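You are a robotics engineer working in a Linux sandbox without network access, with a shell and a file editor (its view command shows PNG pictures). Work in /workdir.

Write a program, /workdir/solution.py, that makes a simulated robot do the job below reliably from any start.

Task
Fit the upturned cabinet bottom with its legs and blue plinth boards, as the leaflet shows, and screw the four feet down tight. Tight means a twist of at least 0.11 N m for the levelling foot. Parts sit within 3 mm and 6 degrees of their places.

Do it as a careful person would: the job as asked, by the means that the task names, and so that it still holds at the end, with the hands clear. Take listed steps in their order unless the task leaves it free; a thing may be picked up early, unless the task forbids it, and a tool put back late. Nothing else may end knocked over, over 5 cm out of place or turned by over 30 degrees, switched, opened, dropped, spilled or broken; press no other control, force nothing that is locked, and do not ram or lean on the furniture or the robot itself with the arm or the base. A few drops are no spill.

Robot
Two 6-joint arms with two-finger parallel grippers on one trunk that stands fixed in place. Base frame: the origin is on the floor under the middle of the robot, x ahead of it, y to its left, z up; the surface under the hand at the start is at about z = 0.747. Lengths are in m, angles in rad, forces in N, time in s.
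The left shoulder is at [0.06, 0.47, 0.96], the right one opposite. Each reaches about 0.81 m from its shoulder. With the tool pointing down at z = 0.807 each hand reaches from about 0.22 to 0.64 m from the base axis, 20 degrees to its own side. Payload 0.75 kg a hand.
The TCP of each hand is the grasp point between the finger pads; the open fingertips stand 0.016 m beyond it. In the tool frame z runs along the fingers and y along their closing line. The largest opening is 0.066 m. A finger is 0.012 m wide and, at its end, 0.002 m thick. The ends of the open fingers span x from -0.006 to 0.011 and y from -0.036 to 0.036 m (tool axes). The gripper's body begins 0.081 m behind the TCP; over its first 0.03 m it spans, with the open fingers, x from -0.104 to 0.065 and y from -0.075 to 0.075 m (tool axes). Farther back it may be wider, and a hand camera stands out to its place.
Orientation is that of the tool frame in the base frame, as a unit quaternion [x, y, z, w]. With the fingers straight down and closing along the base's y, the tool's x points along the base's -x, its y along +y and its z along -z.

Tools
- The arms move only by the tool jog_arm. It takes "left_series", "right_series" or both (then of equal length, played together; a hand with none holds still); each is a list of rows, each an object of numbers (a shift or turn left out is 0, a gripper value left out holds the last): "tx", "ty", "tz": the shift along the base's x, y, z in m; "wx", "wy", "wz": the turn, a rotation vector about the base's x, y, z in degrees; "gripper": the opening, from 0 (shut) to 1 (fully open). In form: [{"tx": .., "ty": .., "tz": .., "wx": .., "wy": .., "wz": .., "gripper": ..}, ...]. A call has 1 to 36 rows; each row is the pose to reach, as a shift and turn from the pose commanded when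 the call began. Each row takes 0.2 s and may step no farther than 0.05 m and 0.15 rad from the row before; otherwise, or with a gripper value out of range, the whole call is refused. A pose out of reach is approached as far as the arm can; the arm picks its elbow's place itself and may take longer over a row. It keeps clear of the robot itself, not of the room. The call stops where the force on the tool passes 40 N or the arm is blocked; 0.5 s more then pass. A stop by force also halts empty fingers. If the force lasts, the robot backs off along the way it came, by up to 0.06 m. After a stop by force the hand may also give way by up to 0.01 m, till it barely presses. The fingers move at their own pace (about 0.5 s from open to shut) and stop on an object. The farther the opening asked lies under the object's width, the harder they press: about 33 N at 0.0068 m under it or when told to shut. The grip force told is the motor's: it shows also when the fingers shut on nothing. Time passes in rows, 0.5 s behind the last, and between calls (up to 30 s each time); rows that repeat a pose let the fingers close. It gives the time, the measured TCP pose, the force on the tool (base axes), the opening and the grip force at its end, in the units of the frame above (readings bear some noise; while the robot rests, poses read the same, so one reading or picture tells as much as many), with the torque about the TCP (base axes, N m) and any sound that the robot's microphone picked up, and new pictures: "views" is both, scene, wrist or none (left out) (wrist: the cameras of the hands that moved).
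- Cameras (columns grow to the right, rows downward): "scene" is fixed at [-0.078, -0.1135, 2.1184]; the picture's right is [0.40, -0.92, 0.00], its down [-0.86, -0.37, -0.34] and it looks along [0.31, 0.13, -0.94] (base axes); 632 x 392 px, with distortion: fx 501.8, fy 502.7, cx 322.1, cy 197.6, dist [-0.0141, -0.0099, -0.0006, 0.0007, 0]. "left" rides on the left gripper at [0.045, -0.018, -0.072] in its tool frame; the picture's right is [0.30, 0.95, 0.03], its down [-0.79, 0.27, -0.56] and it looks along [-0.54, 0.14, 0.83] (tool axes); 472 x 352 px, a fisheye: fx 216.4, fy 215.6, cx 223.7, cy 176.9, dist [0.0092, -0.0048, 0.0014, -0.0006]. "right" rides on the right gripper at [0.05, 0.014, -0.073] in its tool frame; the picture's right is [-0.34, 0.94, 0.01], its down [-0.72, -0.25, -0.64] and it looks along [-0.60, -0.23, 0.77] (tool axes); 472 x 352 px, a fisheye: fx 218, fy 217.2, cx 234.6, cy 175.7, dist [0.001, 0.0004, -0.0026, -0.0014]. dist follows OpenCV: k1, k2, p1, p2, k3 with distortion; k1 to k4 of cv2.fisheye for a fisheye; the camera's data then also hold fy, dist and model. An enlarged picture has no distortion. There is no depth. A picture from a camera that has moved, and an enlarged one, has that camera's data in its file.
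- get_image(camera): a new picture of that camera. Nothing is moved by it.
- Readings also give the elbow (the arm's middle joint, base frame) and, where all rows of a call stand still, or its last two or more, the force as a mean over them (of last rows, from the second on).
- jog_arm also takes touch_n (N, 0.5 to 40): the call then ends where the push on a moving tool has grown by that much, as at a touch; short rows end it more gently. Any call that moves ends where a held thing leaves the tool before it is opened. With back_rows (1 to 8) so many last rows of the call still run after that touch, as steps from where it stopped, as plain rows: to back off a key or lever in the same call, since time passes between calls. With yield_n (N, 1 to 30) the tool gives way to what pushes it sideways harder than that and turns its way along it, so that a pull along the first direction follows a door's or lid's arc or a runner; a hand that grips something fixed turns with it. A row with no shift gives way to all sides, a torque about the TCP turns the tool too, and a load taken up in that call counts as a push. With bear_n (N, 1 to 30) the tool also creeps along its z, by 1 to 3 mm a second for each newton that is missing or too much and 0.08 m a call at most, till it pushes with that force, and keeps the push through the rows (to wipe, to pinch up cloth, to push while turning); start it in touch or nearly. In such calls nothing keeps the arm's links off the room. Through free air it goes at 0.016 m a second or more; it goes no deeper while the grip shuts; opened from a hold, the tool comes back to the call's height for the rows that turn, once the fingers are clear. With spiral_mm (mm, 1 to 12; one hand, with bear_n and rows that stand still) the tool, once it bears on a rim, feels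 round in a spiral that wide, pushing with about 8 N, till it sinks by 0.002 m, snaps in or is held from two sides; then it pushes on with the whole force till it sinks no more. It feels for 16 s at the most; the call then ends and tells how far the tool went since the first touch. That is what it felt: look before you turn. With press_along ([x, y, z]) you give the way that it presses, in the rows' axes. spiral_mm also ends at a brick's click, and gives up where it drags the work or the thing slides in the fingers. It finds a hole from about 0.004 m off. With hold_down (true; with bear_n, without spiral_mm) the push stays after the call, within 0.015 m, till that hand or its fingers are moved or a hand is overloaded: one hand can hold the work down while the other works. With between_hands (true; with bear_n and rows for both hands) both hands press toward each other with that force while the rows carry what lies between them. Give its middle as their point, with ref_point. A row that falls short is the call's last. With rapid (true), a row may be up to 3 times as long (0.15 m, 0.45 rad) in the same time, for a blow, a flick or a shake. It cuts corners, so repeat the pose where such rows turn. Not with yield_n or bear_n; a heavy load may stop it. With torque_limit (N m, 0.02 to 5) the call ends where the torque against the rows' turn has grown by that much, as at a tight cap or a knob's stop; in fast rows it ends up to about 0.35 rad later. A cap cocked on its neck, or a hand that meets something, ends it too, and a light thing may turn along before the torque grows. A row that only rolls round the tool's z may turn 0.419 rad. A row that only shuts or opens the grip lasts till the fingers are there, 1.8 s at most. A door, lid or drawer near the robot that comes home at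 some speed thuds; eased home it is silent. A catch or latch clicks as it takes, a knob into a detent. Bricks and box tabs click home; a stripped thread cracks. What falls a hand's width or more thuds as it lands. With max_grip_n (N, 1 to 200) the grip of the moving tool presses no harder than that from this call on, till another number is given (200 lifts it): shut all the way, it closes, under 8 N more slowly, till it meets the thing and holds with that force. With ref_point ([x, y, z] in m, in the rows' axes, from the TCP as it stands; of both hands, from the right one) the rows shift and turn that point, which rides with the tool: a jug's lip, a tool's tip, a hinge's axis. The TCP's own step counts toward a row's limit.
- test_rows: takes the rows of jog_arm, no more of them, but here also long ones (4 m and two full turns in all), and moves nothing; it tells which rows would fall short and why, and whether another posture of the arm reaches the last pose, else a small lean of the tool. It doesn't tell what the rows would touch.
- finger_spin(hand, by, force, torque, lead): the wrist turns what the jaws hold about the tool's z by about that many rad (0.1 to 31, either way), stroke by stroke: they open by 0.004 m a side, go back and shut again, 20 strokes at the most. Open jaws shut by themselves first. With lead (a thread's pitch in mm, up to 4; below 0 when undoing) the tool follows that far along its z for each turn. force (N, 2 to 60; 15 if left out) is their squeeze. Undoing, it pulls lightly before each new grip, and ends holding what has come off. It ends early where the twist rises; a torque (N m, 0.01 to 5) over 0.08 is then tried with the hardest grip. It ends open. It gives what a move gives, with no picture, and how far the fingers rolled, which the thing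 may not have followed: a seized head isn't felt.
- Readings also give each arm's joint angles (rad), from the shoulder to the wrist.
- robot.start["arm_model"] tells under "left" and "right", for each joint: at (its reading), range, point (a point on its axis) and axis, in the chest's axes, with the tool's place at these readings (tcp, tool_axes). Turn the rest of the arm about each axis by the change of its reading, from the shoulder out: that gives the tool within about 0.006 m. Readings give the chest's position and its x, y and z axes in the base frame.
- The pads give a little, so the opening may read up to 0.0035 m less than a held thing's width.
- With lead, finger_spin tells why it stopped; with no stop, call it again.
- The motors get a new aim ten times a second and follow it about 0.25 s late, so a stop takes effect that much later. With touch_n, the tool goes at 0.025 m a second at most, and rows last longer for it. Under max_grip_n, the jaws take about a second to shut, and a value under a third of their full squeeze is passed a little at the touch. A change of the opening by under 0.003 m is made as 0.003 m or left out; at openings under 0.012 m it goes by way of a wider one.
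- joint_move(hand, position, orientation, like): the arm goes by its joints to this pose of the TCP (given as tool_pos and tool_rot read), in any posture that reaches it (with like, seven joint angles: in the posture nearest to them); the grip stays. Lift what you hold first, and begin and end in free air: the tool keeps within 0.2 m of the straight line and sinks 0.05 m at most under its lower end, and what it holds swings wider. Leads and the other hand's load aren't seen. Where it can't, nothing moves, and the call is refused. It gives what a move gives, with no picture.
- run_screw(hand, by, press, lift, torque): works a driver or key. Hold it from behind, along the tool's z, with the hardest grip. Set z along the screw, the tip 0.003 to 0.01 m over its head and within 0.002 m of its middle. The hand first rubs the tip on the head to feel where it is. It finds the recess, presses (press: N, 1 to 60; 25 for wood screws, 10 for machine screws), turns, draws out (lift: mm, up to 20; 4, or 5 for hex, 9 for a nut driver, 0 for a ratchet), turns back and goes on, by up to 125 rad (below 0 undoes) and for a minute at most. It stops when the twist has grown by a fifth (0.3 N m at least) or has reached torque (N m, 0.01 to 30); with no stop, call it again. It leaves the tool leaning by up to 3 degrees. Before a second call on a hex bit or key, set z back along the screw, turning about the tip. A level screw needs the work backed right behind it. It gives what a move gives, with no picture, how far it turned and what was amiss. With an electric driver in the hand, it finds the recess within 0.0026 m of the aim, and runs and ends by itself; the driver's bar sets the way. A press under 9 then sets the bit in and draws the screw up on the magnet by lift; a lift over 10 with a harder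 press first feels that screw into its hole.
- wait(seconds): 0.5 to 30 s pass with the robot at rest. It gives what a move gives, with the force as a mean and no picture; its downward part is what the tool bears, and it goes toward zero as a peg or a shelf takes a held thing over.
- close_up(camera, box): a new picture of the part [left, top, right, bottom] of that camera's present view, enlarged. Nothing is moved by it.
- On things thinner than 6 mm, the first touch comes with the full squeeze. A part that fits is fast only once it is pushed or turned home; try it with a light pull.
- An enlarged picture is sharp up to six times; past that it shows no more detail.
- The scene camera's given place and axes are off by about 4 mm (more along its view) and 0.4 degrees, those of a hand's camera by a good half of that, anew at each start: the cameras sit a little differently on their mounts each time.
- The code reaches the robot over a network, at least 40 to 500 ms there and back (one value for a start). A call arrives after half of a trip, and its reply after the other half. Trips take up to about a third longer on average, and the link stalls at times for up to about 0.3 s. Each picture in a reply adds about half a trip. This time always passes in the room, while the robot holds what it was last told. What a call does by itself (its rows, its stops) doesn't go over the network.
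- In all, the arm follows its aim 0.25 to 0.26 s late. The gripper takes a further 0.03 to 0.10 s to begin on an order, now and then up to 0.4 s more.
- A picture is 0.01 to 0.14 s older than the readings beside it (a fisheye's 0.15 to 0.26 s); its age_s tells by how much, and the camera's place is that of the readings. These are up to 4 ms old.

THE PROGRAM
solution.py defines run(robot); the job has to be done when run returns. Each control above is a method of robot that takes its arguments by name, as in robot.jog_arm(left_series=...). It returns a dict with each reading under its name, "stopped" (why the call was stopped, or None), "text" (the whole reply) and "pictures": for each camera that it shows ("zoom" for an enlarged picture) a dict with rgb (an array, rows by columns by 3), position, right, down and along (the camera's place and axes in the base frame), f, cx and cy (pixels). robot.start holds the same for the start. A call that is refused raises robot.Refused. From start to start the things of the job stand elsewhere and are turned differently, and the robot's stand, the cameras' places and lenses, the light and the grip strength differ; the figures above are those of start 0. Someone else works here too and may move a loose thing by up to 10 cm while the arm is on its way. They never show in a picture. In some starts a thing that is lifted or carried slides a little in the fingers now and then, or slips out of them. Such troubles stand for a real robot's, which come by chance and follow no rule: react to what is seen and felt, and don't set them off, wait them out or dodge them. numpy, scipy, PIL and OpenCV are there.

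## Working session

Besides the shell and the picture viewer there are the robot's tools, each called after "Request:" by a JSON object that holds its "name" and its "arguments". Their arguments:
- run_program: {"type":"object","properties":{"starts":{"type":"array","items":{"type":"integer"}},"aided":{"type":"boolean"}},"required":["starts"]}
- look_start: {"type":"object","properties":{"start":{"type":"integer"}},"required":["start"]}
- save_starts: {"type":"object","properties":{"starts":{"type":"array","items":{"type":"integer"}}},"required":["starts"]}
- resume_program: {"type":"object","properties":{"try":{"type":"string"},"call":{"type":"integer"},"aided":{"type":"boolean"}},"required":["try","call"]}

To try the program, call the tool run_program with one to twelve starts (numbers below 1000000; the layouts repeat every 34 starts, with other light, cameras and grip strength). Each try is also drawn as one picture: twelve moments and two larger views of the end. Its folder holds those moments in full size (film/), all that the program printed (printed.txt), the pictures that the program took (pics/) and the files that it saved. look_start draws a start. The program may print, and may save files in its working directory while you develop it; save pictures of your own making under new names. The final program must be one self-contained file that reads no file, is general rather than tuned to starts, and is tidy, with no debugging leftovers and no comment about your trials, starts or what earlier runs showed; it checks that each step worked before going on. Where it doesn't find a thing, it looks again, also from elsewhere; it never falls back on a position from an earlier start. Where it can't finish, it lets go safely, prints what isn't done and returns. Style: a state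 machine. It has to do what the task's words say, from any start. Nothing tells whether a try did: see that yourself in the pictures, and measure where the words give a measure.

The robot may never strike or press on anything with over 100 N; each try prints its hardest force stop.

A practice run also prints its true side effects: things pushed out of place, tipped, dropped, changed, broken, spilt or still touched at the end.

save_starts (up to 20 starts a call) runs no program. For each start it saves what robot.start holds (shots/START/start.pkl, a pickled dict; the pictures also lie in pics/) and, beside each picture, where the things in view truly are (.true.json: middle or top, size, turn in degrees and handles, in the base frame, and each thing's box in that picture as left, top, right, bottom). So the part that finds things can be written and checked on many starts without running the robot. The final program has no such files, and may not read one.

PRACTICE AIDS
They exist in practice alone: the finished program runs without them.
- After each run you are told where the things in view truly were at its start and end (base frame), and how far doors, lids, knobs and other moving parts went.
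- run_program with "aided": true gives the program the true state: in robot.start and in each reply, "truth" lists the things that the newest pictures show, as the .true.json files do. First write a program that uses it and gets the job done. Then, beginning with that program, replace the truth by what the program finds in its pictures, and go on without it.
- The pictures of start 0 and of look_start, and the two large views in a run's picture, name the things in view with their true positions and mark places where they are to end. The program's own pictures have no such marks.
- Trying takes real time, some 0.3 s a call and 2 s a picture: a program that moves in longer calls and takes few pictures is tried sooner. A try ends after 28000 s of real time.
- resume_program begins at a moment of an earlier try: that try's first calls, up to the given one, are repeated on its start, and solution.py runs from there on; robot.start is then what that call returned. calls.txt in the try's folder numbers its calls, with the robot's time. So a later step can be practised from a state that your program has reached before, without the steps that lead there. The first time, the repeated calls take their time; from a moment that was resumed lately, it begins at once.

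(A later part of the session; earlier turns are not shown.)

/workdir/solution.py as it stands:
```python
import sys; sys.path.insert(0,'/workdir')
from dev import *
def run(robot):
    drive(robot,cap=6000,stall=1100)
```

View /workdir/tmp/m.png

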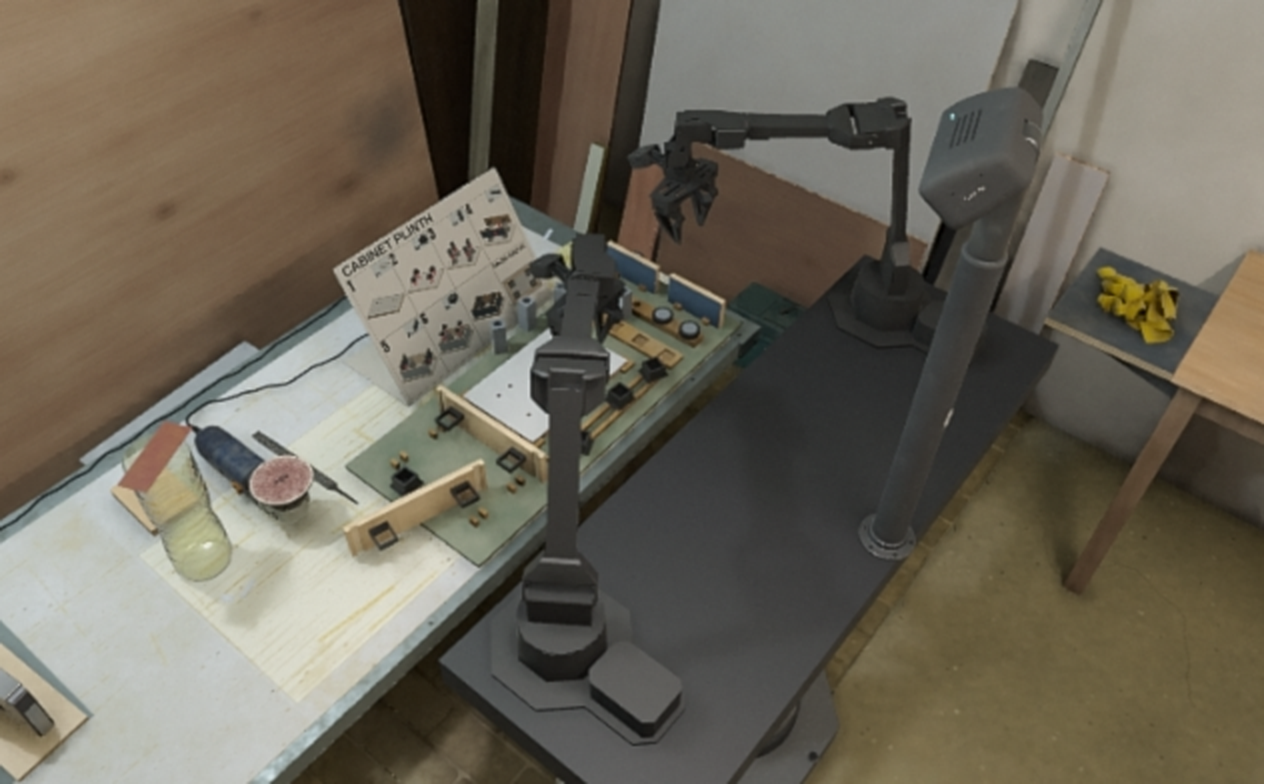

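```bash
cd /workdir; ls; wc -l src/*; cat mk.sh; cat src/doc.txt
```

```text
__pycache__
camlib.py
dev.py
devarm.py
devlib.py
devlog.py
dv.py
ex.py
lg.py
mk.sh
off.py
pics
runs
sh.py
shots
sm.py
solution.py
src
start0
tmp
tr.py
tt.py
   174 src/a_geom.py
   199 src/b_shapes.py
   280 src/c_vision.py
   152 src/d_kin.py
    10 src/doc.txt
   272 src/e_arm.py
   201 src/f_plan.py
   282 src/g_find.py
   171 src/h_kit.py
   813 src/i_job.py
  2554 total
#!/bin/bash
# mk.sh final | dev
cd /workdir
if [ "$1" = final ]; then cat src/doc.txt src/[a-z]_*.py > solution.py
else printf "import sys; sys.path.insert(0,'/workdir')\nfrom dev import *\ndef run(robot):\n    drive(robot,cap=6000,stall=1100)\n" > solution.py; fi
python tmp/lint.py | grep -v unused; wc solution.py
"""Fits the upturned cabinet bottom with its sockets, legs, plinth boards and feet, in the leaflet's order.

The parts are found by fitting edge models to the hand cameras' pictures, and each arm's errors are
tracked by where its camera sees the work. Job is the state machine:

    gauge > seek_panel > survey > choose > approach > grasp > carry > enter > seat or screw > release > verify

and back to choose, until review has measured the finished work. A part that lies badly goes by way of
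set_down, one that sticks by way of back_out, and one that is missing is sought in inspect and hunt.
"""
```

```bash
cd /workdir; sed -n 1,420p src/i_job.py
```

```text
# ---------------------------------------------------------------- the job

# Arm, point looked at (mm on the panel), distance, and turn of the view against the panel.
STATIONS = (('left', 60, 110, 0.28, -45), ('left', 240, 80, 0.38, 10), ('left', 340, 30, 0.36, -85),
            ('right', -20, 60, 0.32, 0), ('right', -220, 60, 0.36, 0), ('right', -320, -10, 0.34, 80))
# Where a missing part is sought in turn (mm on the panel); None stands for the whole kit.
LOOKOUTS = (None, (-120, -130), (120, -130), None, (-340, -110), (400, -60), (-340, 90), (400, 110))
# Arm, point looked at (mm on the panel) and turn of the view, for measuring the finished work.
CHECKPOINTS = (('right', -115, 0, 0), ('left', 0, 70, -90), ('left', 115, 0, -180))
SAFE_HEIGHT = 0.115
HOVER = 0.04
GOOD_FIT = 0.55
TOLERANCE = 3 * MM
THREAD_PITCH = 3 * MM
TWIST = 0.17
TIME_LIMIT = 6000
REVIEWS = 14

# How far a fitted part may be expected off its place: millimetres along its axes, and radians about them.
PLAY = dict(socket=(0.3, 0.3, 0.2, 0.01, 0.01, 0.01), leg=(1.2, 1.2, 0.2, 0.03, 0.03, 0.03),
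            long=(1.5, 1.5, 0.1, 0.006, 0.001, 0.012), short=(1.5, 2.5, 0.1, 0.006, 0.002, 0.06),
            foot=(2.5, 2.5, 0.3, 0.03, 0.03, 0.2))

# The pushes in newtons with which a part is tried in its place, and then sent home.
PUSHES = dict(socket=(8, 22, 30), leg=(8, 22, 30), long=(5, 9, 15, 24), short=(3.5, 4.5, 8, 14), foot=(4,))

# How far in millimetres from the sighted bore a foot's stem feels for it, try by try.
FEELING = (0, 0, 0.8, 1.5, 1.5, 1.5, 2.2, 2.2, 2.2, 2.8, 2.8, 2.8, 3.5, 3.5, 3.5, 4.5, 4.5, 4.5, 7)


class Job:
    """The state machine: each state is a method that returns the next one."""

    def __init__(self, robot):
        self.arms = {side: Arm(robot, side) for side in ('left', 'right')}
        self.arms['left'].other, self.arms['right'].other = self.arms['right'], self.arms['left']
        self.kit = Kit()
        self.arm = self.arms['left']
        self.level = 0.9
        self.sightings = []
        self.surveys = self.hunts = self.reviews = self.faults = 0
        self.slot = self.part = self.move = self.spot = None
        self.rng = np.random.default_rng(1)

    # ---- moving

    def use(self, arm):
        """Makes this arm the working one, and parks the other over its own side."""
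        other = self.arm = arm.other
        park = pose(rot(0.5 * np.sign(other.chain.shoulder[1]) * Z) @ DOWN,
                    other.chain.shoulder * [1, 1.2, 1] + [0.2, 0, 0.16])
        if norm(gap(other.T, park)[:3]) > 0.05:
            self.travel(park)
        self.arm = arm

    def travel(self, T, width=None):
        """Goes to a pose over all that stands on the table; tells whether it got there."""
        arm, riders = self.arm, hand_points(FULL_OPEN)[0]
        if arm.held is not None:
            riders = np.r_[riders, apply(inv(arm.T) @ arm.carried, self.shape.corners)]
        return not arm.swing(T, riders, self.level, width)['stopped']

    def withdraw(self, distance=HOVER):
        return not self.arm.line(shift(-distance * way_in(self.arm.T)) @ self.arm.T, 0.008)['stopped']

    def let_go(self):
        arm = self.arm
        arm.relax()
        self.part.T, arm.held = arm.carried, None
        arm.grip(max(arm.width, self.grasps.width) + 9 * MM)
        self.withdraw()

    def hover(self, goal, height, tries=3):
        """Holds the carried part over a goal."""
        self.arm.poise(self.arm.tool_for(shift(height * Z) @ goal), point=self.tip, within=1.1 * MM, tries=tries)

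    def press(self, goal, force, step, stop=-4 * MM):
        """Pushes the carried part down to so far over a goal; tells how high it ends."""
        self.arm.push(self.arm.tool_for(shift(stop * Z) @ goal), self.tip, force, step)
        return self.offset(goal)[2]

    def aim_beside(self, opening, distance, count):
        """An aim so far from an opening, in another direction for each count, that allows for the arm's drift."""
        return shift(distance * rot(2.4 * count * Z) @ X - self.move.drift) @ opening

    def try_at(self, aim, force, stop):
        """Presses the carried part on its opening and notes where it lands; tells how high it ends."""
        height = self.press(aim, force, 3.5 * MM, stop)
        self.part.T = shift(height * Z + self.move.drift) @ aim
        if len(self.leads) == 1:
            self.move.drift = 0.6 * self.move.drift + 0.4 * self.offset(aim)[:3] * [1, 1, 0]
        return height

    def ease_in(self, goal, end, room):
        """Dips one end of a short board into its groove, eases that long board outward, and lets the other end down."""
        arm, dips = self.arm, {e: turn(e * 4.5 * DEG * Y) for e in (end, -end)}
        end = max(dips, key=lambda e: min(self.slack_over(goal @ dips[e]), 0))
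        dip, outward = dips[end], shift(end * room * X)
        self.hover(goal @ inv(outward) @ dip, self.depth + 9 * MM, tries=4)
        self.press(goal @ inv(outward) @ dip, PUSHES['short'][0], 3.5 * MM, self.depth)
        for _ in range(2):
            arm.line(arm.tool_for(shift(self.depth * Z) @ goal @ outward @ dip), 0.002)
        arm.line(arm.tool_for(shift((self.depth - 4.5 * MM) * Z) @ goal @ outward), 0.0015, free=False)

    def slack_over(self, goal):
        return self.arm.slack(self.arm.tool_for(shift((self.depth + 9 * MM) * Z) @ goal))

    def within_reach(self, goal):
        """Whether the hand has the reach and the room to take the part to a goal, as it now holds it."""
        arm = self.arm
        room = self.kit.terrain(self.part).clearance(apply(arm.tool_for(goal), hand_points(arm.width)[0])).min()
        return room > -MM and self.slack_over(goal) > -4 * MM

    def offset(self, goal):
        return gap(goal, self.arm.carried, at(goal, self.leads.mean(0)))

    def lead_offsets(self):
        return apply(self.arm.carried, self.leads) - apply(self.move.goal, self.leads)

    @property
    def leads(self):
        return self.slot.leads * self.kit.k * MM

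    @property
    def depth(self):
        return self.slot.depth * self.kit.k * MM

    @property
    def tip(self):
        """The carried part's leading point in the tool's frame."""
        return at(inv(self.arm.T) @ self.arm.carried, self.leads.mean(0))

    @property
    def shape(self):
        return self.kit.shapes[self.part.kind]

    @property
    def grasps(self):
        return self.kit.grasps(self.part.kind)

    @property
    def holding(self):
        return -5 * MM < self.arm.width - self.grasps.width < (15 if self.move.skew else 2.5) * MM

    # ---- seeing

    def sight_panel(self, view, fit):
        """Keeps a view of the panel for the calibration, if the fit is a good one."""
        if fit.score < 0.7 or fit.count < 120:
            return False
        T = fit.T if fit.T[1, 0] > 0 else fit.T @ turn(np.pi * Z)
        mistrust = 1 + (max(0.9 - fit.score, 0) / 0.05) ** 2
        self.sightings.append((view, inv(T) @ view.T, self.kit.k, mistrust * fit.noise()))
        self.calibrate(T if len(self.sightings) == 1 else self.kit.P)
        return True

    def calibrate(self, guess):
        """Finds the panel's pose and the kit's scale that suit all sightings best, and both arms' errors."""
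        def surprises(x):
            P, found, last = pose(rot(x[3] * Z), x[:3]), [[(x[4] - 0.96) / 0.04]], {}
            for arm in self.arms.values():
                arm.calibration.reset()
            for view, camera, k, noise in self.sightings:
                calibration, q = view.arm.calibration, view.arm.chain.angles(view.reading)
                calibration.moved(q - last.get(view.arm, q))
                last[view.arm] = q
                measured = P @ pose(camera[:3, :3], camera[:3, 3] * x[4] / k)
                found.append(calibration.update(view.reading, measured, noise, P[:3, 3]))
                view.T = calibration.camera(view.reading)
            return np.concatenate(found)
        x = np.r_[guess[:3, 3], heading(guess[:3, 0]), self.kit.k]
        for _ in range(2):
            now = surprises(x)
            slope = np.array([surprises(x + step) - now for step in 1e-4 * np.eye(5)]).T / 1e-4
            x = x - np.linalg.lstsq(slope, now, rcond=None)[0]
        surprises(x)
        self.kit.settle(pose(rot(x[3] * Z), x[:3]), x[4])
        self.level = x[2] + SAFE_HEIGHT

    def fix(self, views, others):
        """Corrects the working arm's calibration by where its camera sees the work."""
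        arm, P, work = self.arm, self.kit.P, self.kit.work()
        pivot = at(P, work.middle)
        doubt = 2 * arm.calibration.doubt(arm.reading, pivot) + covariance(0.5 * MM, 0.002)
        fit = search(work, P, views, doubt + slide(1.5 * MM), others, tries=4000, keep=3)
        if fit.score < 0.58:
            fit = better(fit, search(work, P, views, 5 * doubt + slide(3 * MM), others, tries=10000, keep=3))
        if fit.score < 0.5 and fit.count > 150:
            wide = search(work, P, views, doubt + slide(15 * MM), others, tries=30000)
            fit = wide if wide.score > max(fit.score + 0.12, 0.55) else fit
        if fit.score < 0.45 or fit.count < (40 if fit.score > 0.65 else 80):
            return False
        for each in self.arms.values():
            each.calibration.loosen(2 * max(norm(gap(P, fit.T, pivot)[:2]) - 2 * MM, 0) * (fit.score > 0.53))
        arm.calibration.update(arm.reading, P @ inv(fit.T) @ arm.camera, fit.noise(), pivot)
        for view in views:
            view.T = arm.camera
        return True

    def fit_part(self, T, views, spread, others=Solids(), tries=6000):
        """The fit of the present part round a pose. A foot is round, so its turn is kept as it was."""
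        if self.part.kind != 'foot':
            return search(self.shape, T, views, spread, others, tries)
        fit = search(self.shape, T, views, spread + covariance(0, [0, 0, 0.2], T[:3, :3]), others, tries)
        fit.T = fit.T @ turn((T[:3, 2] @ gap(fit.T, T)[3:]) * Z)
        return fit

    def locate(self, views, spread):
        """The fit of the present part where it lies.

        A socket looks much the same after a quarter turn, and only the bore tells a leg's ends apart."""
        kit, part = self.kit, self.part
        others = kit.solids(part).near(part.T[:3, 3], 0.15)
        fit = self.fit_part(part.T, views, spread, others)
        if fit.score < 0.65:
            fit = better(fit, self.fit_part(part.T, views, spread + covariance(2 * MM, 0.13), others, 20000))
        if part.kind == 'socket':
            fit = better(fit, self.fit_part(fit.T @ turn(np.pi / 2 * Z), views, spread, others))
        if part.kind == 'short' and (abs(kit.misfit(self.slot, fit.T)[:3]) < [7 * MM, 7 * MM, 2 * MM]).all():
            fit.T = slide_to_ends(self.shape, fit.T, views)
        if part.kind == 'leg':
            fit.T = max(fit.T, fit.T @ self.shape.flip, key=lambda T: bore_shows(kit, T, views, others))
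        return fit

    def check_hand(self):
        """Sees how the part sits in the hand, and the hand over the work; gives the wide and the close view."""
        arm = self.arm
        whole = arm.look()
        close = arm.zoom(np.r_[apply(self.move.goal, self.shape.corners), apply(arm.carried, self.shape.corners)], 40)
        views, pad = [close, whole][:len(self.leads)], at(arm.T, PAD)
        spread = covariance([3.5 * MM, 0.8 * MM, 4 * MM], [0.016, 0.13, 0.016], arm.T[:3, :3],
                            at(arm.carried, self.shape.middle) - pad)
        fit = self.fit_part(arm.carried, views, spread)
        for swing in (0, -18, 18, -36, 36):
            if fit.score < GOOD_FIT + 0.07 * (swing == 0 or len(views) > 1):
                swung = nudge(arm.carried, np.r_[0, 0, 0, swing * DEG * arm.T[:3, 1]], pad)
                wider = spread + (2 if swing else 7) * covariance([4 * MM, MM, 5 * MM], 0.02, arm.T[:3, :3])
                fit = better(fit, self.fit_part(swung, views, wider, tries=20000))
        if fit.score > 0.45:
            arm.held = inv(arm.camera) @ fit.T
        self.fix([whole, close], self.shape.solids.moved(arm.carried) + self.kit.loose_solids(self.part))
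        return [whole, close]

    def sight_opening(self, views):
        """The goal, moved as far as the parts that it goes into sit off their places, and how far these close in."""
        kit, goal = self.kit, self.move.goal
        points = apply(shift(self.depth * Z) @ goal, self.leads)
        shifts = np.zeros_like(points)
        for i, mate in enumerate(map(kit.mate, points)):
            if mate:
                home, shape = kit.homes(mate)[0], kit.shapes[mate.kind]
                others = kit.work(mate).solids.moved(kit.P) + self.shape.solids.moved(self.arm.carried)
                if mate.kind == 'long':
                    play = covariance([MM, 1.2 * MM, 0.3 * MM], [0.012, 0.004, 0.012], kit.P[:3, :3])
                    fit = search(shape, home, views, play, others)
                else:
                    sway = 2.5 if self.slot.kind == 'foot' else 1.0
                    play = covariance([0.7 * MM * sway, 0.7 * MM * sway, 0.2 * MM], [0.005 * sway ** 2] * 2 + [0.01])
                    fit = refine(shape, home, views[1:], play, others, (4 * sway, 3 * sway, 2 * sway, 2, 1.5))
                shifts[i] = (at(fit.T @ inv(home), points[i]) - points[i]) * [1, 1, 0] * (fit.score > 0.5)
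        arms = points - points.mean(0)
        yaw = np.cross(arms, shifts).sum(0) / ((arms ** 2).sum() + 1e-9)
        return nudge(goal, np.r_[shifts.mean(0), yaw], points.mean(0)), -(shifts * unit(arms)).sum()

    def peek(self):
        """Sights the opening from aside, where there is room, since a socket or foot in the hand hides it."""
        arm, goal, height = self.arm, self.move.goal, self.depth + 0.018
        aside = shift(-0.03 * unit(arm.T[:3, 0] * [1, 1, 0])) @ goal
        points = np.r_[apply(aside, self.shape.points), apply(arm.tool_for(aside), hand_points(arm.width)[0])]
        room = self.kit.terrain(self.part).clearance(points + height * Z).min()
        self.hover(aside if room > 3 * MM else goal, height, tries=1)
        return self.sight_opening(self.check_hand())[0]

    def look_into(self, leg):
        """A view of one end of a leg that lies."""
        arm, axis = self.arm, unit(leg.T[:3, 2] * [1, 1, 0])
        ends = (-1, 1) if abs(leg.T[2, 2]) < 0.2 else (np.sign(leg.T[2, 2]),)
        poses = np.array([arm.vantage(self.kit.middle(leg) + end * 0.15 * axis + 0.04 * ahead, 0.19, heading(ahead))
                          for end in ends for ahead in (np.cross(Z, axis), np.cross(axis, Z))])
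        costs = pose_costs(arm, poses, self.kit.terrain(), FULL_OPEN, 0)
        if np.isfinite(costs.min()):
            self.travel(poses[costs.argmin()], FULL_OPEN)
        return arm.zoom(apply(leg.T, self.shape.corners), 45)

    def feel_rim(self, opening):
        """The height at which a foot's stem stands on its leg, beside the bore."""
        beside = shift(8 * MM * self.kit.P[:3, 0]) @ opening
        self.hover(beside, self.depth + 4.5 * MM, tries=2)
        height = self.press(beside, PUSHES['foot'][0], 3.5 * MM, self.depth - 5 * MM)
        self.arm.relax()
        return height

    def scan(self, views, spot=None, radius=0.0):
        """Adds the missing parts that these views show."""
        kit = self.kit
        scout = Scout(kit, views, spot, radius)
        fitted = [kit.shapes[s.kind].solids.moved(kit.homes(s)[0]) for s in kit.slots if s.done]
        scout.explain(sum(fitted, kit.loose_solids()))
        kit.loose += scout.find(kit.missing())

    def measure(self):
        """The fits of all fitted parts against the panel, from views over three of its sides."""
        kit, stations = self.kit, []
        for side, x, y, yaw in CHECKPOINTS:
            self.use(self.arms[side])
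            arm = self.arm
            self.travel(arm.vantage(kit.point(x, y, 40), 0.25, heading(kit.P[:3, 0]) + yaw * DEG), FULL_OPEN)
            stations.append([arm.look()] + [
                arm.zoom(np.array([kit.point(135 * i, 88 * j), kit.point(50 * i, 10 * j, 85)]), 25)
                for i in (-1, 1) for j in (-1, 1) if i * x + j * y > 0])
            self.fix(stations[-1], kit.loose_solids())
        slots = [slot for slot in kit.slots if slot.done]
        kinds, homes = [slot.kind for slot in slots], [kit.homes(slot)[0] for slot in slots]
        plays = [covariance(np.array(PLAY[kind][:3]) * MM, PLAY[kind][3:], T[:3, :3]) for kind, T in zip(kinds, homes)]
        fits = fit_together([kit.shapes[kind] for kind in ['panel'] + kinds], [kit.P] + homes,
                            [covariance(1e-6, 1e-6)] + plays, stations, covariance(3 * MM, 0.01))[1:]
        for kind, fit in zip(kinds, fits):
            if kind == 'short':
                fit.T = slide_to_ends(kit.shapes[kind], fit.T, sum(stations, []))
        return dict(zip(slots, fits))

    def let_down(self):
        self.kit.letdowns.append((self.part.kind, self.kit.middle(self.part), self.part.T @ self.move.grasp))

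    def lose(self, spot):
        """Gives up what was known of the present part, and looks for it round a spot."""
        self.kit.loose.remove(self.part)
        self.arm.held, self.spot = None, spot
        return self.inspect

    # ---- planning

    def slot_costs(self, costs):
        """A foot's place counts only where the hand can go on to turn it."""
        if self.slot.kind != 'foot':
            return costs
        lengths = run_lengths(np.isfinite(costs))
        return costs + np.where(lengths > 2, 6 / np.maximum(lengths, 1), np.inf)

    def stops(self, part, terrain, lying):
        kit = self.kit
        tilts = (0,) + LYING[part.kind] * (lying and part.kind in ('socket', 'leg', 'foot'))
        places = [resting_places(part.kind, kit.shapes[part.kind], kit.P, kit.k, terrain, tilt) for tilt in tilts]
        stops, tolls = map(np.concatenate, zip(*places))
        if part.kind in ('leg', 'foot'):
            roll = heading(part.T[2]) - np.pi / 2
            stops = stops @ turn((wrap(roll, np.pi / (12 if part.kind == 'foot' else 2)) - roll) * Z)
        tolls = tolls + 8 * self.slot.unhooked * (stops[:, 2, 3] > kit.P[2, 3] - 5 * MM)
        return stops, tolls + sum(8 * (norm(stops[:, :3, 3] - spot) < 0.04) for spot in kit.bumps)

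    def first_move(self, part, terrain, poses, onward, goals, margin, skew, squeeze):
        """The cheapest move to one of these poses, of which the first so many are goals."""
        kit, arms, grasps = self.kit, list(self.arms.values()), self.kit.grasps(part.kind)
        opening, squared = min(grasps.width + margin, FULL_OPEN), nudge(part.T, np.r_[0, 0, 0, skew * Z], kit.middle(part))
        rise = self.slot.rise * MM if self.slot.unhooked else 0.05
        costs = onward + cost_table(arms, grasps, squared[None], terrain, opening, rise=rise, squeeze=squeeze)
        costs += np.tile(kit.shunning(squared @ grasps.poses), 2)
        costs += max(0, 4 - part.evidence) - (part is self.part) + 2 * (opening < grasps.opening)
        if skew:
            costs += 2 + abs(skew) * (3 + 15 * angle_between(poses[:, 2:3, :3], part.T[2, :3]))
        if skew or self.slot.unhooked:
            costs[:goals] = np.inf
        i, arm, j = np.unravel_index(costs.argmin(), (len(poses), len(arms), len(grasps.poses)))
        twist = inv(part.T) @ squared
        return Move(costs.min(), arms[arm], twist @ grasps.poses[j], opening, poses[i] @ inv(twist), i < goals, skew)

    def plan(self, part, effort):
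        """The first move of the cheapest way to the slot: at effort 0 straight there, at 1 also by way of
        places where the part stands, at 2 also by those where it lies, and with cramped or skew grasps."""
        kit, arms = self.kit, list(self.arms.values())
        grasps, terrain, goals = kit.grasps(part.kind), kit.terrain(part), kit.homes(self.slot)
        if kit.started(self.slot, part):
            goals = goals[[norm(gap(goals, part.T)[:, 3:]).argmin()]]
            if part.kind == 'foot':
                return plan_stroke(arms, grasps, part.T, goals[0], terrain)
        poses = goals
        ends = cost_table(arms, grasps, goals, terrain, grasps.width + 9 * MM, rise=self.slot.rise * MM)
        onward = 1.5 * self.slot_costs(ends)
        if effort:
            stops, tolls = self.stops(part, terrain, effort > 1)
            between = cost_table(arms, grasps, stops, terrain, grasps.opening)
            poses, onward = np.r_[goals, stops], np.r_[onward, onward_costs(onward, between, tolls)]
        skewed = [(20, -15), (20, 15), (24, -30), (24, 30), (24, 45)] * (not self.slot.unhooked)
        manners = [(16, 0)] + ([(9, 0)] + skewed) * (effort > 1)
        squeeze = 2.5 * MM * (effort > 1)
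        return min((self.first_move(part, terrain, poses, onward, len(goals), margin * MM, skew * DEG, squeeze)
                    for margin, skew in manners), key=lambda move: move.cost)

    def fault(self, slot, fit):
        """How far a fitted part is off its place: endlessly if it is gone, and not at all if it can't be made out."""
        if fit.score < 0.4:
            return np.inf if fit.score < 0.3 and fit.count > 100 else 0.0
        return norm(self.kit.misfit(slot, fit.T)[:3])

    def wants_work(self, slot, fits):
        """Whether a fitted part is off its place and can be put right; the oftener that was done, the less is asked.

        Where a short board is off, so may be the ends of the long ones that guide it."""
        fit, fault = fits[slot], self.fault(slot, fits[slot])
        if fault in (0, np.inf):
            return fault > 0
        urgent = fault > TOLERANCE or slot.unhooked
        shorts = [s for s in fits if s.kind == 'short' and not s.unhooked and self.fault(s, fits[s]) < 2.2 * MM]
        if slot.kind == 'long' and len(shorts) < 2:
            fault += (0.3 + DIM['groove_x'] * abs(self.kit.misfit(slot, fit.T)[5])) * MM
        if fault < (1.55 + 0.3 * slot.reopened) * MM and not urgent:
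            return False
        self.slot, slot.done = slot, False
        cost = self.plan(Part(slot.kind, fit.T, 9, True), 2 * urgent).cost
        slot.done = True
        return cost < (np.inf if urgent else 14)

    # ---- states

    def gauge(self):
        """Measures how each camera sits on its hand, if need be against other backgrounds."""
        for arm in self.arms.values():
            arm.grip(FULL_OPEN)
```

```bash
cd /workdir; sed -n 420,813p src/i_job.py
```

```text
            arm.grip(FULL_OPEN)
            for yaw in (0.6, -0.6, 1.2, 0):
                if arm.gauge():
                    break
                self.use(arm)
                self.travel(arm.vantage(np.array([0.4, arm.chain.shoulder[1] / 3, 0.775]), 0.36, yaw))
        return self.seek_panel

    def seek_panel(self):
        for side, x, y in (('left', 0.45, 0.1), ('left', 0.58, 0.1), ('left', 0.45, 0.3), ('right', 0.45, -0.1)):
            self.use(self.arms[side])
            self.travel(self.arm.vantage(np.array([x, y, 0.775]), 0.38, 0), FULL_OPEN)
            view = self.arm.look()
            if self.sight_panel(view, find_panel(view, self.kit.shapes['panel'], 0.775)):
                return self.survey
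        return self.finish

    def survey(self):
        """Looks over the whole kit; the first time it also calibrates, later it looks from other places."""
        kit, first = self.kit, self.surveys == 0
        views = [s[0] for s in self.sightings if first]
        for side, *station in STATIONS:
            x, y, distance, yaw = station + (not first) * self.rng.normal(size=4) * [50, 60, 0.02, 30]
            self.use(self.arms[side])
            arm = self.arm
            self.travel(arm.vantage(kit.point(x, y), distance, heading(kit.P[:3, 0]) + (yaw - 90) * DEG), FULL_OPEN)
            view = arm.look()
            views.append(view)
            panel, doubt = kit.shapes['panel'], 2 * arm.calibration.doubt(arm.reading, kit.P[:3, 3])
            if not first:
                self.fix([view], kit.loose_solids())
            elif not self.sight_panel(view, search(panel, kit.P, [view], doubt, tries=30000)):
                self.sight_panel(view, find_panel(view, panel, kit.P[2, 3]))
        if first:
            kit.obstacles = find_leaflet(kit, views) + find_grinder(kit, views)
        self.surveys += 1
        kit.loose = list(filter(kit.slot_of, kit.loose))
        self.scan(views)
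        return self.choose

    def inspect(self):
        """Looks round one spot from three sides."""
        self.use(min(self.arms.values(), key=lambda arm: norm(arm.chain.shoulder - self.spot) - 0.05 * (arm is self.arm)))
        arm, views = self.arm, []
        outward = heading(self.spot - arm.chain.shoulder) + self.rng.uniform(-0.3, 0.3)
        for yaw, distance in ((-1.2, 0.24), (0, 0.28), (1.2, 0.24)):
            target = np.r_[self.spot[:2], self.kit.P[2, 3]] - 0.03 * rot((outward + yaw) * Z) @ X
            self.travel(arm.vantage(target, distance, outward + yaw), FULL_OPEN)
            views.append(arm.look())
            self.fix(views[-1:], self.kit.loose_solids())
        self.scan(views, self.spot, 0.16)
        return self.choose

    def choose(self):
        """Plans the next move for the first open slot. Parts that lie on the panel come first.

        All feet are started before one is tightened, since that twist rocks the other legs."""
        kit = self.kit
        slot = self.slot = min(kit.open_slots(), key=lambda s: s.turned > 300 * DEG, default=None)
        if slot is None:
            return self.review
        if self.arm.clock > TIME_LIMIT or slot.moves > 70:
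            return self.finish
        slot.moves += 1
        parts = [part for part in kit.loose if part.kind == slot.kind and kit.slot_of(part) in (slot, None)]
        for group in (list(filter(kit.slot_of, parts)), list(filter(kit.on_panel, parts)), parts):
            for effort, enough in enumerate((5, 14, np.inf)):
                moves = [self.plan(part, effort) for part in group]
                if any(move.cost < enough for move in moves):
                    self.move, self.part = min(zip(moves, group), key=lambda pair: pair[0].cost)
                    return self.approach
            if slot.reopened and any(map(kit.slot_of, group)):
                slot.done, slot.unhooked = True, False
                kit.loose.remove(group[0])
                return self.choose
        for self.part in parts:
            if not self.part.inspected and not kit.slot_of(self.part):
                return self.lose(kit.middle(self.part))
        return self.hunt

    def hunt(self):
        """No part for the open slot is known or can be taken: looks somewhere else."""
        kit, lookout = self.kit, LOOKOUTS[self.hunts % len(LOOKOUTS)]
        self.hunts += 1
        if self.hunts > 4 * len(LOOKOUTS):
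            return self.finish
        if lookout is None:
            return self.survey
        kit.loose = [part for part in kit.loose if part.kind != self.slot.kind or kit.slot_of(part)]
        self.spot = kit.point(*lookout)
        return self.inspect

    def approach(self):
        """Brings the open hand over the part, and looks until the part stays where the hand expects it."""
        self.use(self.move.arm)
        arm, part, planned = self.arm, self.part, self.part.T
        if part.kind == 'leg' and abs(part.T[2, 2]) < 0.7:
            if self.locate([self.look_into(part)], covariance(6 * MM, 0.1)).T[:3, 2] @ part.T[:3, 2] < 0:
                part.T = part.T @ self.shape.flip
                return self.choose
        way = way_in(part.T @ self.move.grasp)
        self.travel(shift(-1.3 * HOVER * way) @ part.T @ self.move.grasp, self.move.opening)
        tilt = 0.04 if part.T[2, 2] > 0.999 else 0.12
        if self.kit.slot_of(part):
            self.fix([arm.look()], self.kit.loose_solids())
        for attempt in range(5):
            fit = self.locate([arm.zoom(apply(part.T, self.shape.corners), 45)], covariance(6 * MM, [tilt, tilt, 0.08]))
            if fit.score < GOOD_FIT:
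                break
            step, change = gap(part.T, fit.T, self.kit.middle(part)), gap(planned, fit.T, self.kit.middle(part))
            part.T, part.evidence = fit.T, max(part.evidence, 4)
            if norm(change[:3]) > 0.015 or norm(change[3:]) > 0.2 or arm.slack(part.T @ self.move.grasp) < -3 * MM:
                return self.choose
            if attempt and norm(step[:3]) < 2.5 * MM:
                return self.grasp
            arm.poise(shift(-0.8 * HOVER * way) @ part.T @ self.move.grasp, way)
        self.let_down()
        return self.verify if self.kit.slot_of(part) else self.lose(self.kit.middle(part))

    def grasp(self):
        arm, part, T = self.arm, self.part, self.part.T @ self.move.grasp
        if arm.descend(T, way_in(T)):
            arm.grip(0)
            if self.holding:
                meant = inv(self.move.grasp)
                across_pads = gap(meant, inv(arm.T) @ part.T, np.zeros(3)) * [1, 0, 1, 0, 1, 0]
                arm.held = inv(arm.calibration.bracket()) @ nudge(meant, across_pads, np.zeros(3))
                if not self.kit.slot_of(part):
                    return self.lift
                return self.centre if self.move.final else self.lift_out
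            arm.grip(self.move.opening)
        self.withdraw()
        self.let_down()
        return self.choose

    def lift(self):
        """Raises the part a little, to see that it comes. A skew grasp may wedge it, and is then made lighter."""
        arm, start = self.arm, self.arm.T
        for rise, squeeze in ((0.016, FULL_GRIP), (0.024, 8 if self.move.skew else FULL_GRIP)):
            arm.line(shift(-rise * way_in(start)) @ start, 0.006, free=False, max_grip_n=squeeze)
            free = gap(arm.T, start)[:3] @ way_in(start) > 8 * MM
            if not free:
                arm.relax()
            if squeeze < FULL_GRIP:
                arm.grip(0, max_grip_n=FULL_GRIP)
            if free or not self.holding:
                return self.carry
        return self.abandon

    def abandon(self):
        """Lowers a part that can't be moved until it stands, lets go of it, and looks at it afresh."""
        self.let_down()
        self.press(self.arm.carried, 2.5, 5 * MM, -2 * SAFE_HEIGHT)
        self.let_go()
        return self.lose(self.kit.middle(self.part))

    def lift_out(self):
        """Draws the part out of its slot in stages, each of them aimed anew."""
        start = self.arm.T
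        for rise in np.linspace(0, self.depth + 8 * MM, 6)[1:]:
            self.arm.line(shift(rise * Z) @ start, 0.005)
            if not self.holding:
                self.arm.held = None
                self.arm.grip(self.move.opening)
                self.withdraw()
                return self.choose
        return self.carry

    def carry(self):
        arm, move = self.arm, self.move
        above = shift((0.02 + move.final * self.depth) * Z) @ move.goal
        for _ in range(2):
            arrived = self.withdraw(0.026) and self.travel(arm.tool_for(above))
            if not self.holding:
                return self.lose(arm.T[:3, 3])
            if arrived:
                self.check_hand()
                return self.enter if move.final else self.set_down
        return self.abandon

    def stow(self):
        """Picks a free place for the part in the hand."""
        arm, terrain = self.arm, self.kit.terrain(self.part)
        stops, tolls = self.stops(self.part, terrain, True)
        costs = pose_costs(arm, arm.tool_for(stops), terrain, self.move.opening) + tolls + 6 * (stops[:, 2, 2] < 0.99)
        costs += self.rng.uniform(0, 0.5, len(costs))
        self.move.goal, self.move.final = stops[costs.argmin()], False
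        return self.carry

    def set_down(self):
        """Lowers the part until it stands; where it meets something too soon, another place is tried."""
        self.slot.moves += 1
        self.hover(self.move.goal, 6 * MM + 9 * MM * (self.part.kind in NESTS), tries=2)
        for force in (2.5, 5):
            height = self.press(self.move.goal, force, 3.5 * MM, -8 * MM)
            if not self.holding:
                return self.lose(self.arm.T[:3, 3])
            if height < 6 * MM or self.slot.moves > 60:
                return self.release
        self.kit.bumps.append(self.move.goal[:3, 3])
        return self.stow

    def enter(self):
        """Lines the part up with its opening, and feels and sees whether it goes in."""
        arm, slot, goal, mouth = self.arm, self.slot, self.move.goal, self.depth
        attempt = slot.tries % 9
        slot.tries += 1
        if attempt == 8 or norm(gap(arm.carried @ self.move.grasp, arm.T)[3:]) > 18 * DEG or not self.within_reach(goal):
            return self.stow
        if slot.kind == 'foot':
            return self.start_thread
        if slot.kind == 'socket':
            self.peek()
        self.hover(goal, mouth + 8 * MM, tries=1)
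        opening, pinch = self.sight_opening(self.check_hand())
        aim = self.aim_beside(opening, (attempt + 1) // 3 * 0.8 * MM, slot.tries)
        if slot.kind == 'short':
            self.ease_in(aim, (-1) ** slot.tries, max(pinch / 2 + 0.8 * MM, 0))
        else:
            self.hover(aim, mouth + 4.5 * MM, tries=4)
        for depth in (7, 14)[:len(self.leads)]:
            height = self.try_at(aim, PUSHES[slot.kind][0] * (1 + attempt / 8), mouth - depth * MM)
            if not self.holding:
                return self.slipped
            if len(self.leads) > 1:
                self.check_hand()
                height = self.lead_offsets()[:, 2].max()
            if height > mouth - 2.5 * MM:
                return self.back_out
            if height < mouth - 6 * MM:
                break
        return self.seat

    def start_thread(self):
        """Feels for the leg's bore with the foot's stem.

        A foot that has caught its thread takes the leg along, so it is lifted only a little between tries."""
        opening = self.peek()
        self.hover(opening, self.depth + 8 * MM, tries=1)
        self.check_hand()
        rim = self.feel_rim(opening)
        for count, distance in enumerate(FEELING if abs(rim - self.depth) < 3.5 * MM else ()):
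            aim = self.aim_beside(opening, distance * MM, count)
            if not count or self.offset(opening)[2] > rim - 1.2 * MM:
                self.hover(aim, rim + (3.5 if count else 4.5) * MM, tries=3)
            height = self.try_at(aim, PUSHES['foot'][0], rim - 7 * MM)
            if not self.holding:
                return self.slipped
            if height < rim - 1.8 * MM:
                self.slot.turned = 0.0
                return self.centre
            self.arm.relax()
        return self.back_out

    def centre(self):
        """Brings a part that stands in its slot upright, and to the slot's middle."""
        arm, goal = self.arm, self.move.goal
        height = self.offset(goal)[2]
        self.part.T = shift(height * Z) @ goal
        touch_up = self.slot.reopened and (self.slot.twists > 1 if self.slot.kind == 'foot' else height < 3 * MM)
        aim = self.part.T
        for _ in range(3):
            if norm(self.lead_offsets()[:, :2]).max() > (0.7 if touch_up else 2) * MM:
                arm.line(arm.tool_for(aim), 0.002, free=False)
                aim = shift(-0.6 * self.offset(self.part.T)[:3]) @ aim
        if not touch_up:
            return self.screw if self.slot.kind == 'foot' else self.seat
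        self.press(goal, 3, 3 * MM)
        return self.release

    def seat(self):
        """Pushes the part home, and harder only while it is seen to go straight. If it sticks, it is taken afresh."""
        goal = self.move.goal
        aim = shift(gap(self.part.T, goal)[2] * Z) @ self.part.T
        for force in PUSHES[self.slot.kind][1:]:
            height = self.press(aim, force, 5 * MM)
            if not self.holding:
                return self.slipped
            if height > 2 * MM:
                self.check_hand()
            if self.offset(goal)[2] < 2 * MM:
                return self.release
            if norm(self.lead_offsets()[:, :2]).max() > 2.2 * MM:
                break
        self.slot.jams += 1
        inside = self.lead_offsets()[:, 2].max() < max(self.depth - 10 * MM, 4 * MM)
        return self.release if inside and self.slot.jams % 3 else self.back_out

    def back_out(self):
        """Lifts the part clear of its opening, in stages so that no sideways push drags the work along."""
        arm = self.arm
        arm.relax()
        for _ in range(6):
            rise = self.depth + 8 * MM - self.lead_offsets()[:, 2].min()
            if rise > 4 * MM:
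                arm.line(shift(min(rise, 0.02) * Z) @ arm.T, 0.005)
        return self.enter if self.holding else self.slipped

    def slipped(self):
        """The part has left the hand at its slot."""
        self.part.T, self.arm.held = shift(self.depth / 3 * Z) @ self.move.goal, None
        self.arm.grip(self.grasps.width + 9 * MM)
        self.withdraw()
        return self.verify

    def screw(self):
        """Turns the foot as far as the arm can, or until it takes the full twist; the nearer that is, the slower."""
        arm, slot, first, T = self.arm, self.slot, self.arm.carried, self.part.T
        start = arm.tool_for(pose(rot(heading(first[:3, 0]) * Z), T[:3, 3]))

        def helix(angles):
            return shift(np.outer(angles / (2 * np.pi), -THREAD_PITCH * Z)) @ sweep(start, T[:3, 3], angles)
        count = max(6, 3 + stroke_lengths(arm, helix(FULL_TURN), self.kit.terrain(self.part), self.grasps.width + 9 * MM)[3])
        angles = [a for i, a in enumerate(FULL_TURN[1:count]) if i % 2 or slot.turned + a > 800 * DEG]
        if slot.twists:
            angles = np.union1d(angles, np.arange(1, 16) * DEG)
        stopped = arm.wind(helix(np.array(angles)), self.tip, PUSHES['foot'][0], torque_limit=TWIST)['stopped']
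        turned = wrap(heading(first[:3, 0]) - heading(arm.carried[:3, 0]) - 170 * DEG) + 170 * DEG
        slot.turned += turned
        slot.twists = ('torque' in str(stopped)) * (1 + slot.twists * (turned < 35 * DEG))
        return self.release

    def release(self):
        self.let_go()
        if self.move.skew:
            return self.lose(self.kit.middle(self.part))
        return self.verify if self.move.final and (self.part.kind != 'foot' or self.slot.twists > 1) else self.choose

    def verify(self):
        """Sees whether the part stands in its slot and how far in, if need be from other sides."""
        arm, kit, part, slot = self.arm, self.kit, self.part, self.slot
        outward = heading(kit.middle(part) - arm.chain.shoulder)
        for yaw in (0, -0.8, 0.8):
            if yaw:
                self.travel(arm.vantage(kit.middle(part), 0.2, outward + yaw), FULL_OPEN)
            views = [arm.look(), arm.zoom(apply(part.T, self.shape.corners), 60)]
            self.fix(views, kit.loose_solids())
            fit = self.locate(views, covariance([2 * MM, 2 * MM, 6 * MM], 0.03))
            if fit.score > 0.48:
                break
        else:
            return self.lose(kit.middle(part))
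        part.T, misfit = fit.T, kit.misfit(slot, fit.T)
        fast = slot.twists > 1 if part.kind == 'foot' else abs(misfit[5]) < 4 * DEG
        if fast and norm(misfit[:2]) < 2.5 * MM and abs(misfit[2]) < 2.2 * MM and norm(misfit[3:5]) < 4 * DEG:
            slot.done = True
            kit.loose.remove(part)
        return self.choose

    def review(self):
        """Measures the work, and reopens the slots of unhooked boards, or else of the feet, or else of the boards."""
        kit, fits = self.kit, self.measure()
        self.reviews += 1
        unhooked = [slot for slot, fit in fits.items() if slot.kind == 'short' and fit.score > 0.4
                    and kit.off_grooves(fits, slot) > (2.0 + 0.3 * slot.reopened) * MM]
        for slot in fits:
            slot.unhooked = slot in unhooked and self.reviews < REVIEWS - 4
        off = [slot for slot in fits if slot.unhooked and self.wants_work(slot, fits)]
        for kind in ('foot', 'long', 'short') * (self.reviews < REVIEWS):
            off = off or [slot for slot in fits if slot.kind == kind and self.wants_work(slot, fits)]
        for slot in kit.slots:
            slot.unhooked = slot.unhooked and bool(off) and self.reviews < REVIEWS - 2
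            if slot in off:
                kit.reopen(slot, fits[slot])
        if kit.open_slots():
            return self.choose
        for slot, fit in fits.items():
            slot.done = self.fault(slot, fit) < TOLERANCE and slot not in unhooked
        return self.finish

    def recover(self):
        """After a call that failed: puts away what the hand holds, and looks afresh."""
        if self.arm.held is not None:
            self.part.T = self.arm.carried
            return self.release if self.kit.slot_of(self.part) else self.stow
        return self.survey if self.sightings and self.faults < 5 else self.finish

    def finish(self):
        self.use(self.arm.other)
        self.use(self.arm.other)


def run(robot):
    job = Job(robot)
    state = job.gauge
    while state and job.faults < 10:
        try:
            state = state()
        except (robot.Refused, ValueError, IndexError, cv2.error) as fault:
            print(f'The step "{state.__name__}" failed: {fault}')
            job.faults += 1
            state = job.recover
    undone = [slot.name for slot in job.kit.slots if not slot.done]
    print('Not done: ' + ', '.join(undone) if undone else 'All parts are fitted and the feet are tight.')
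```

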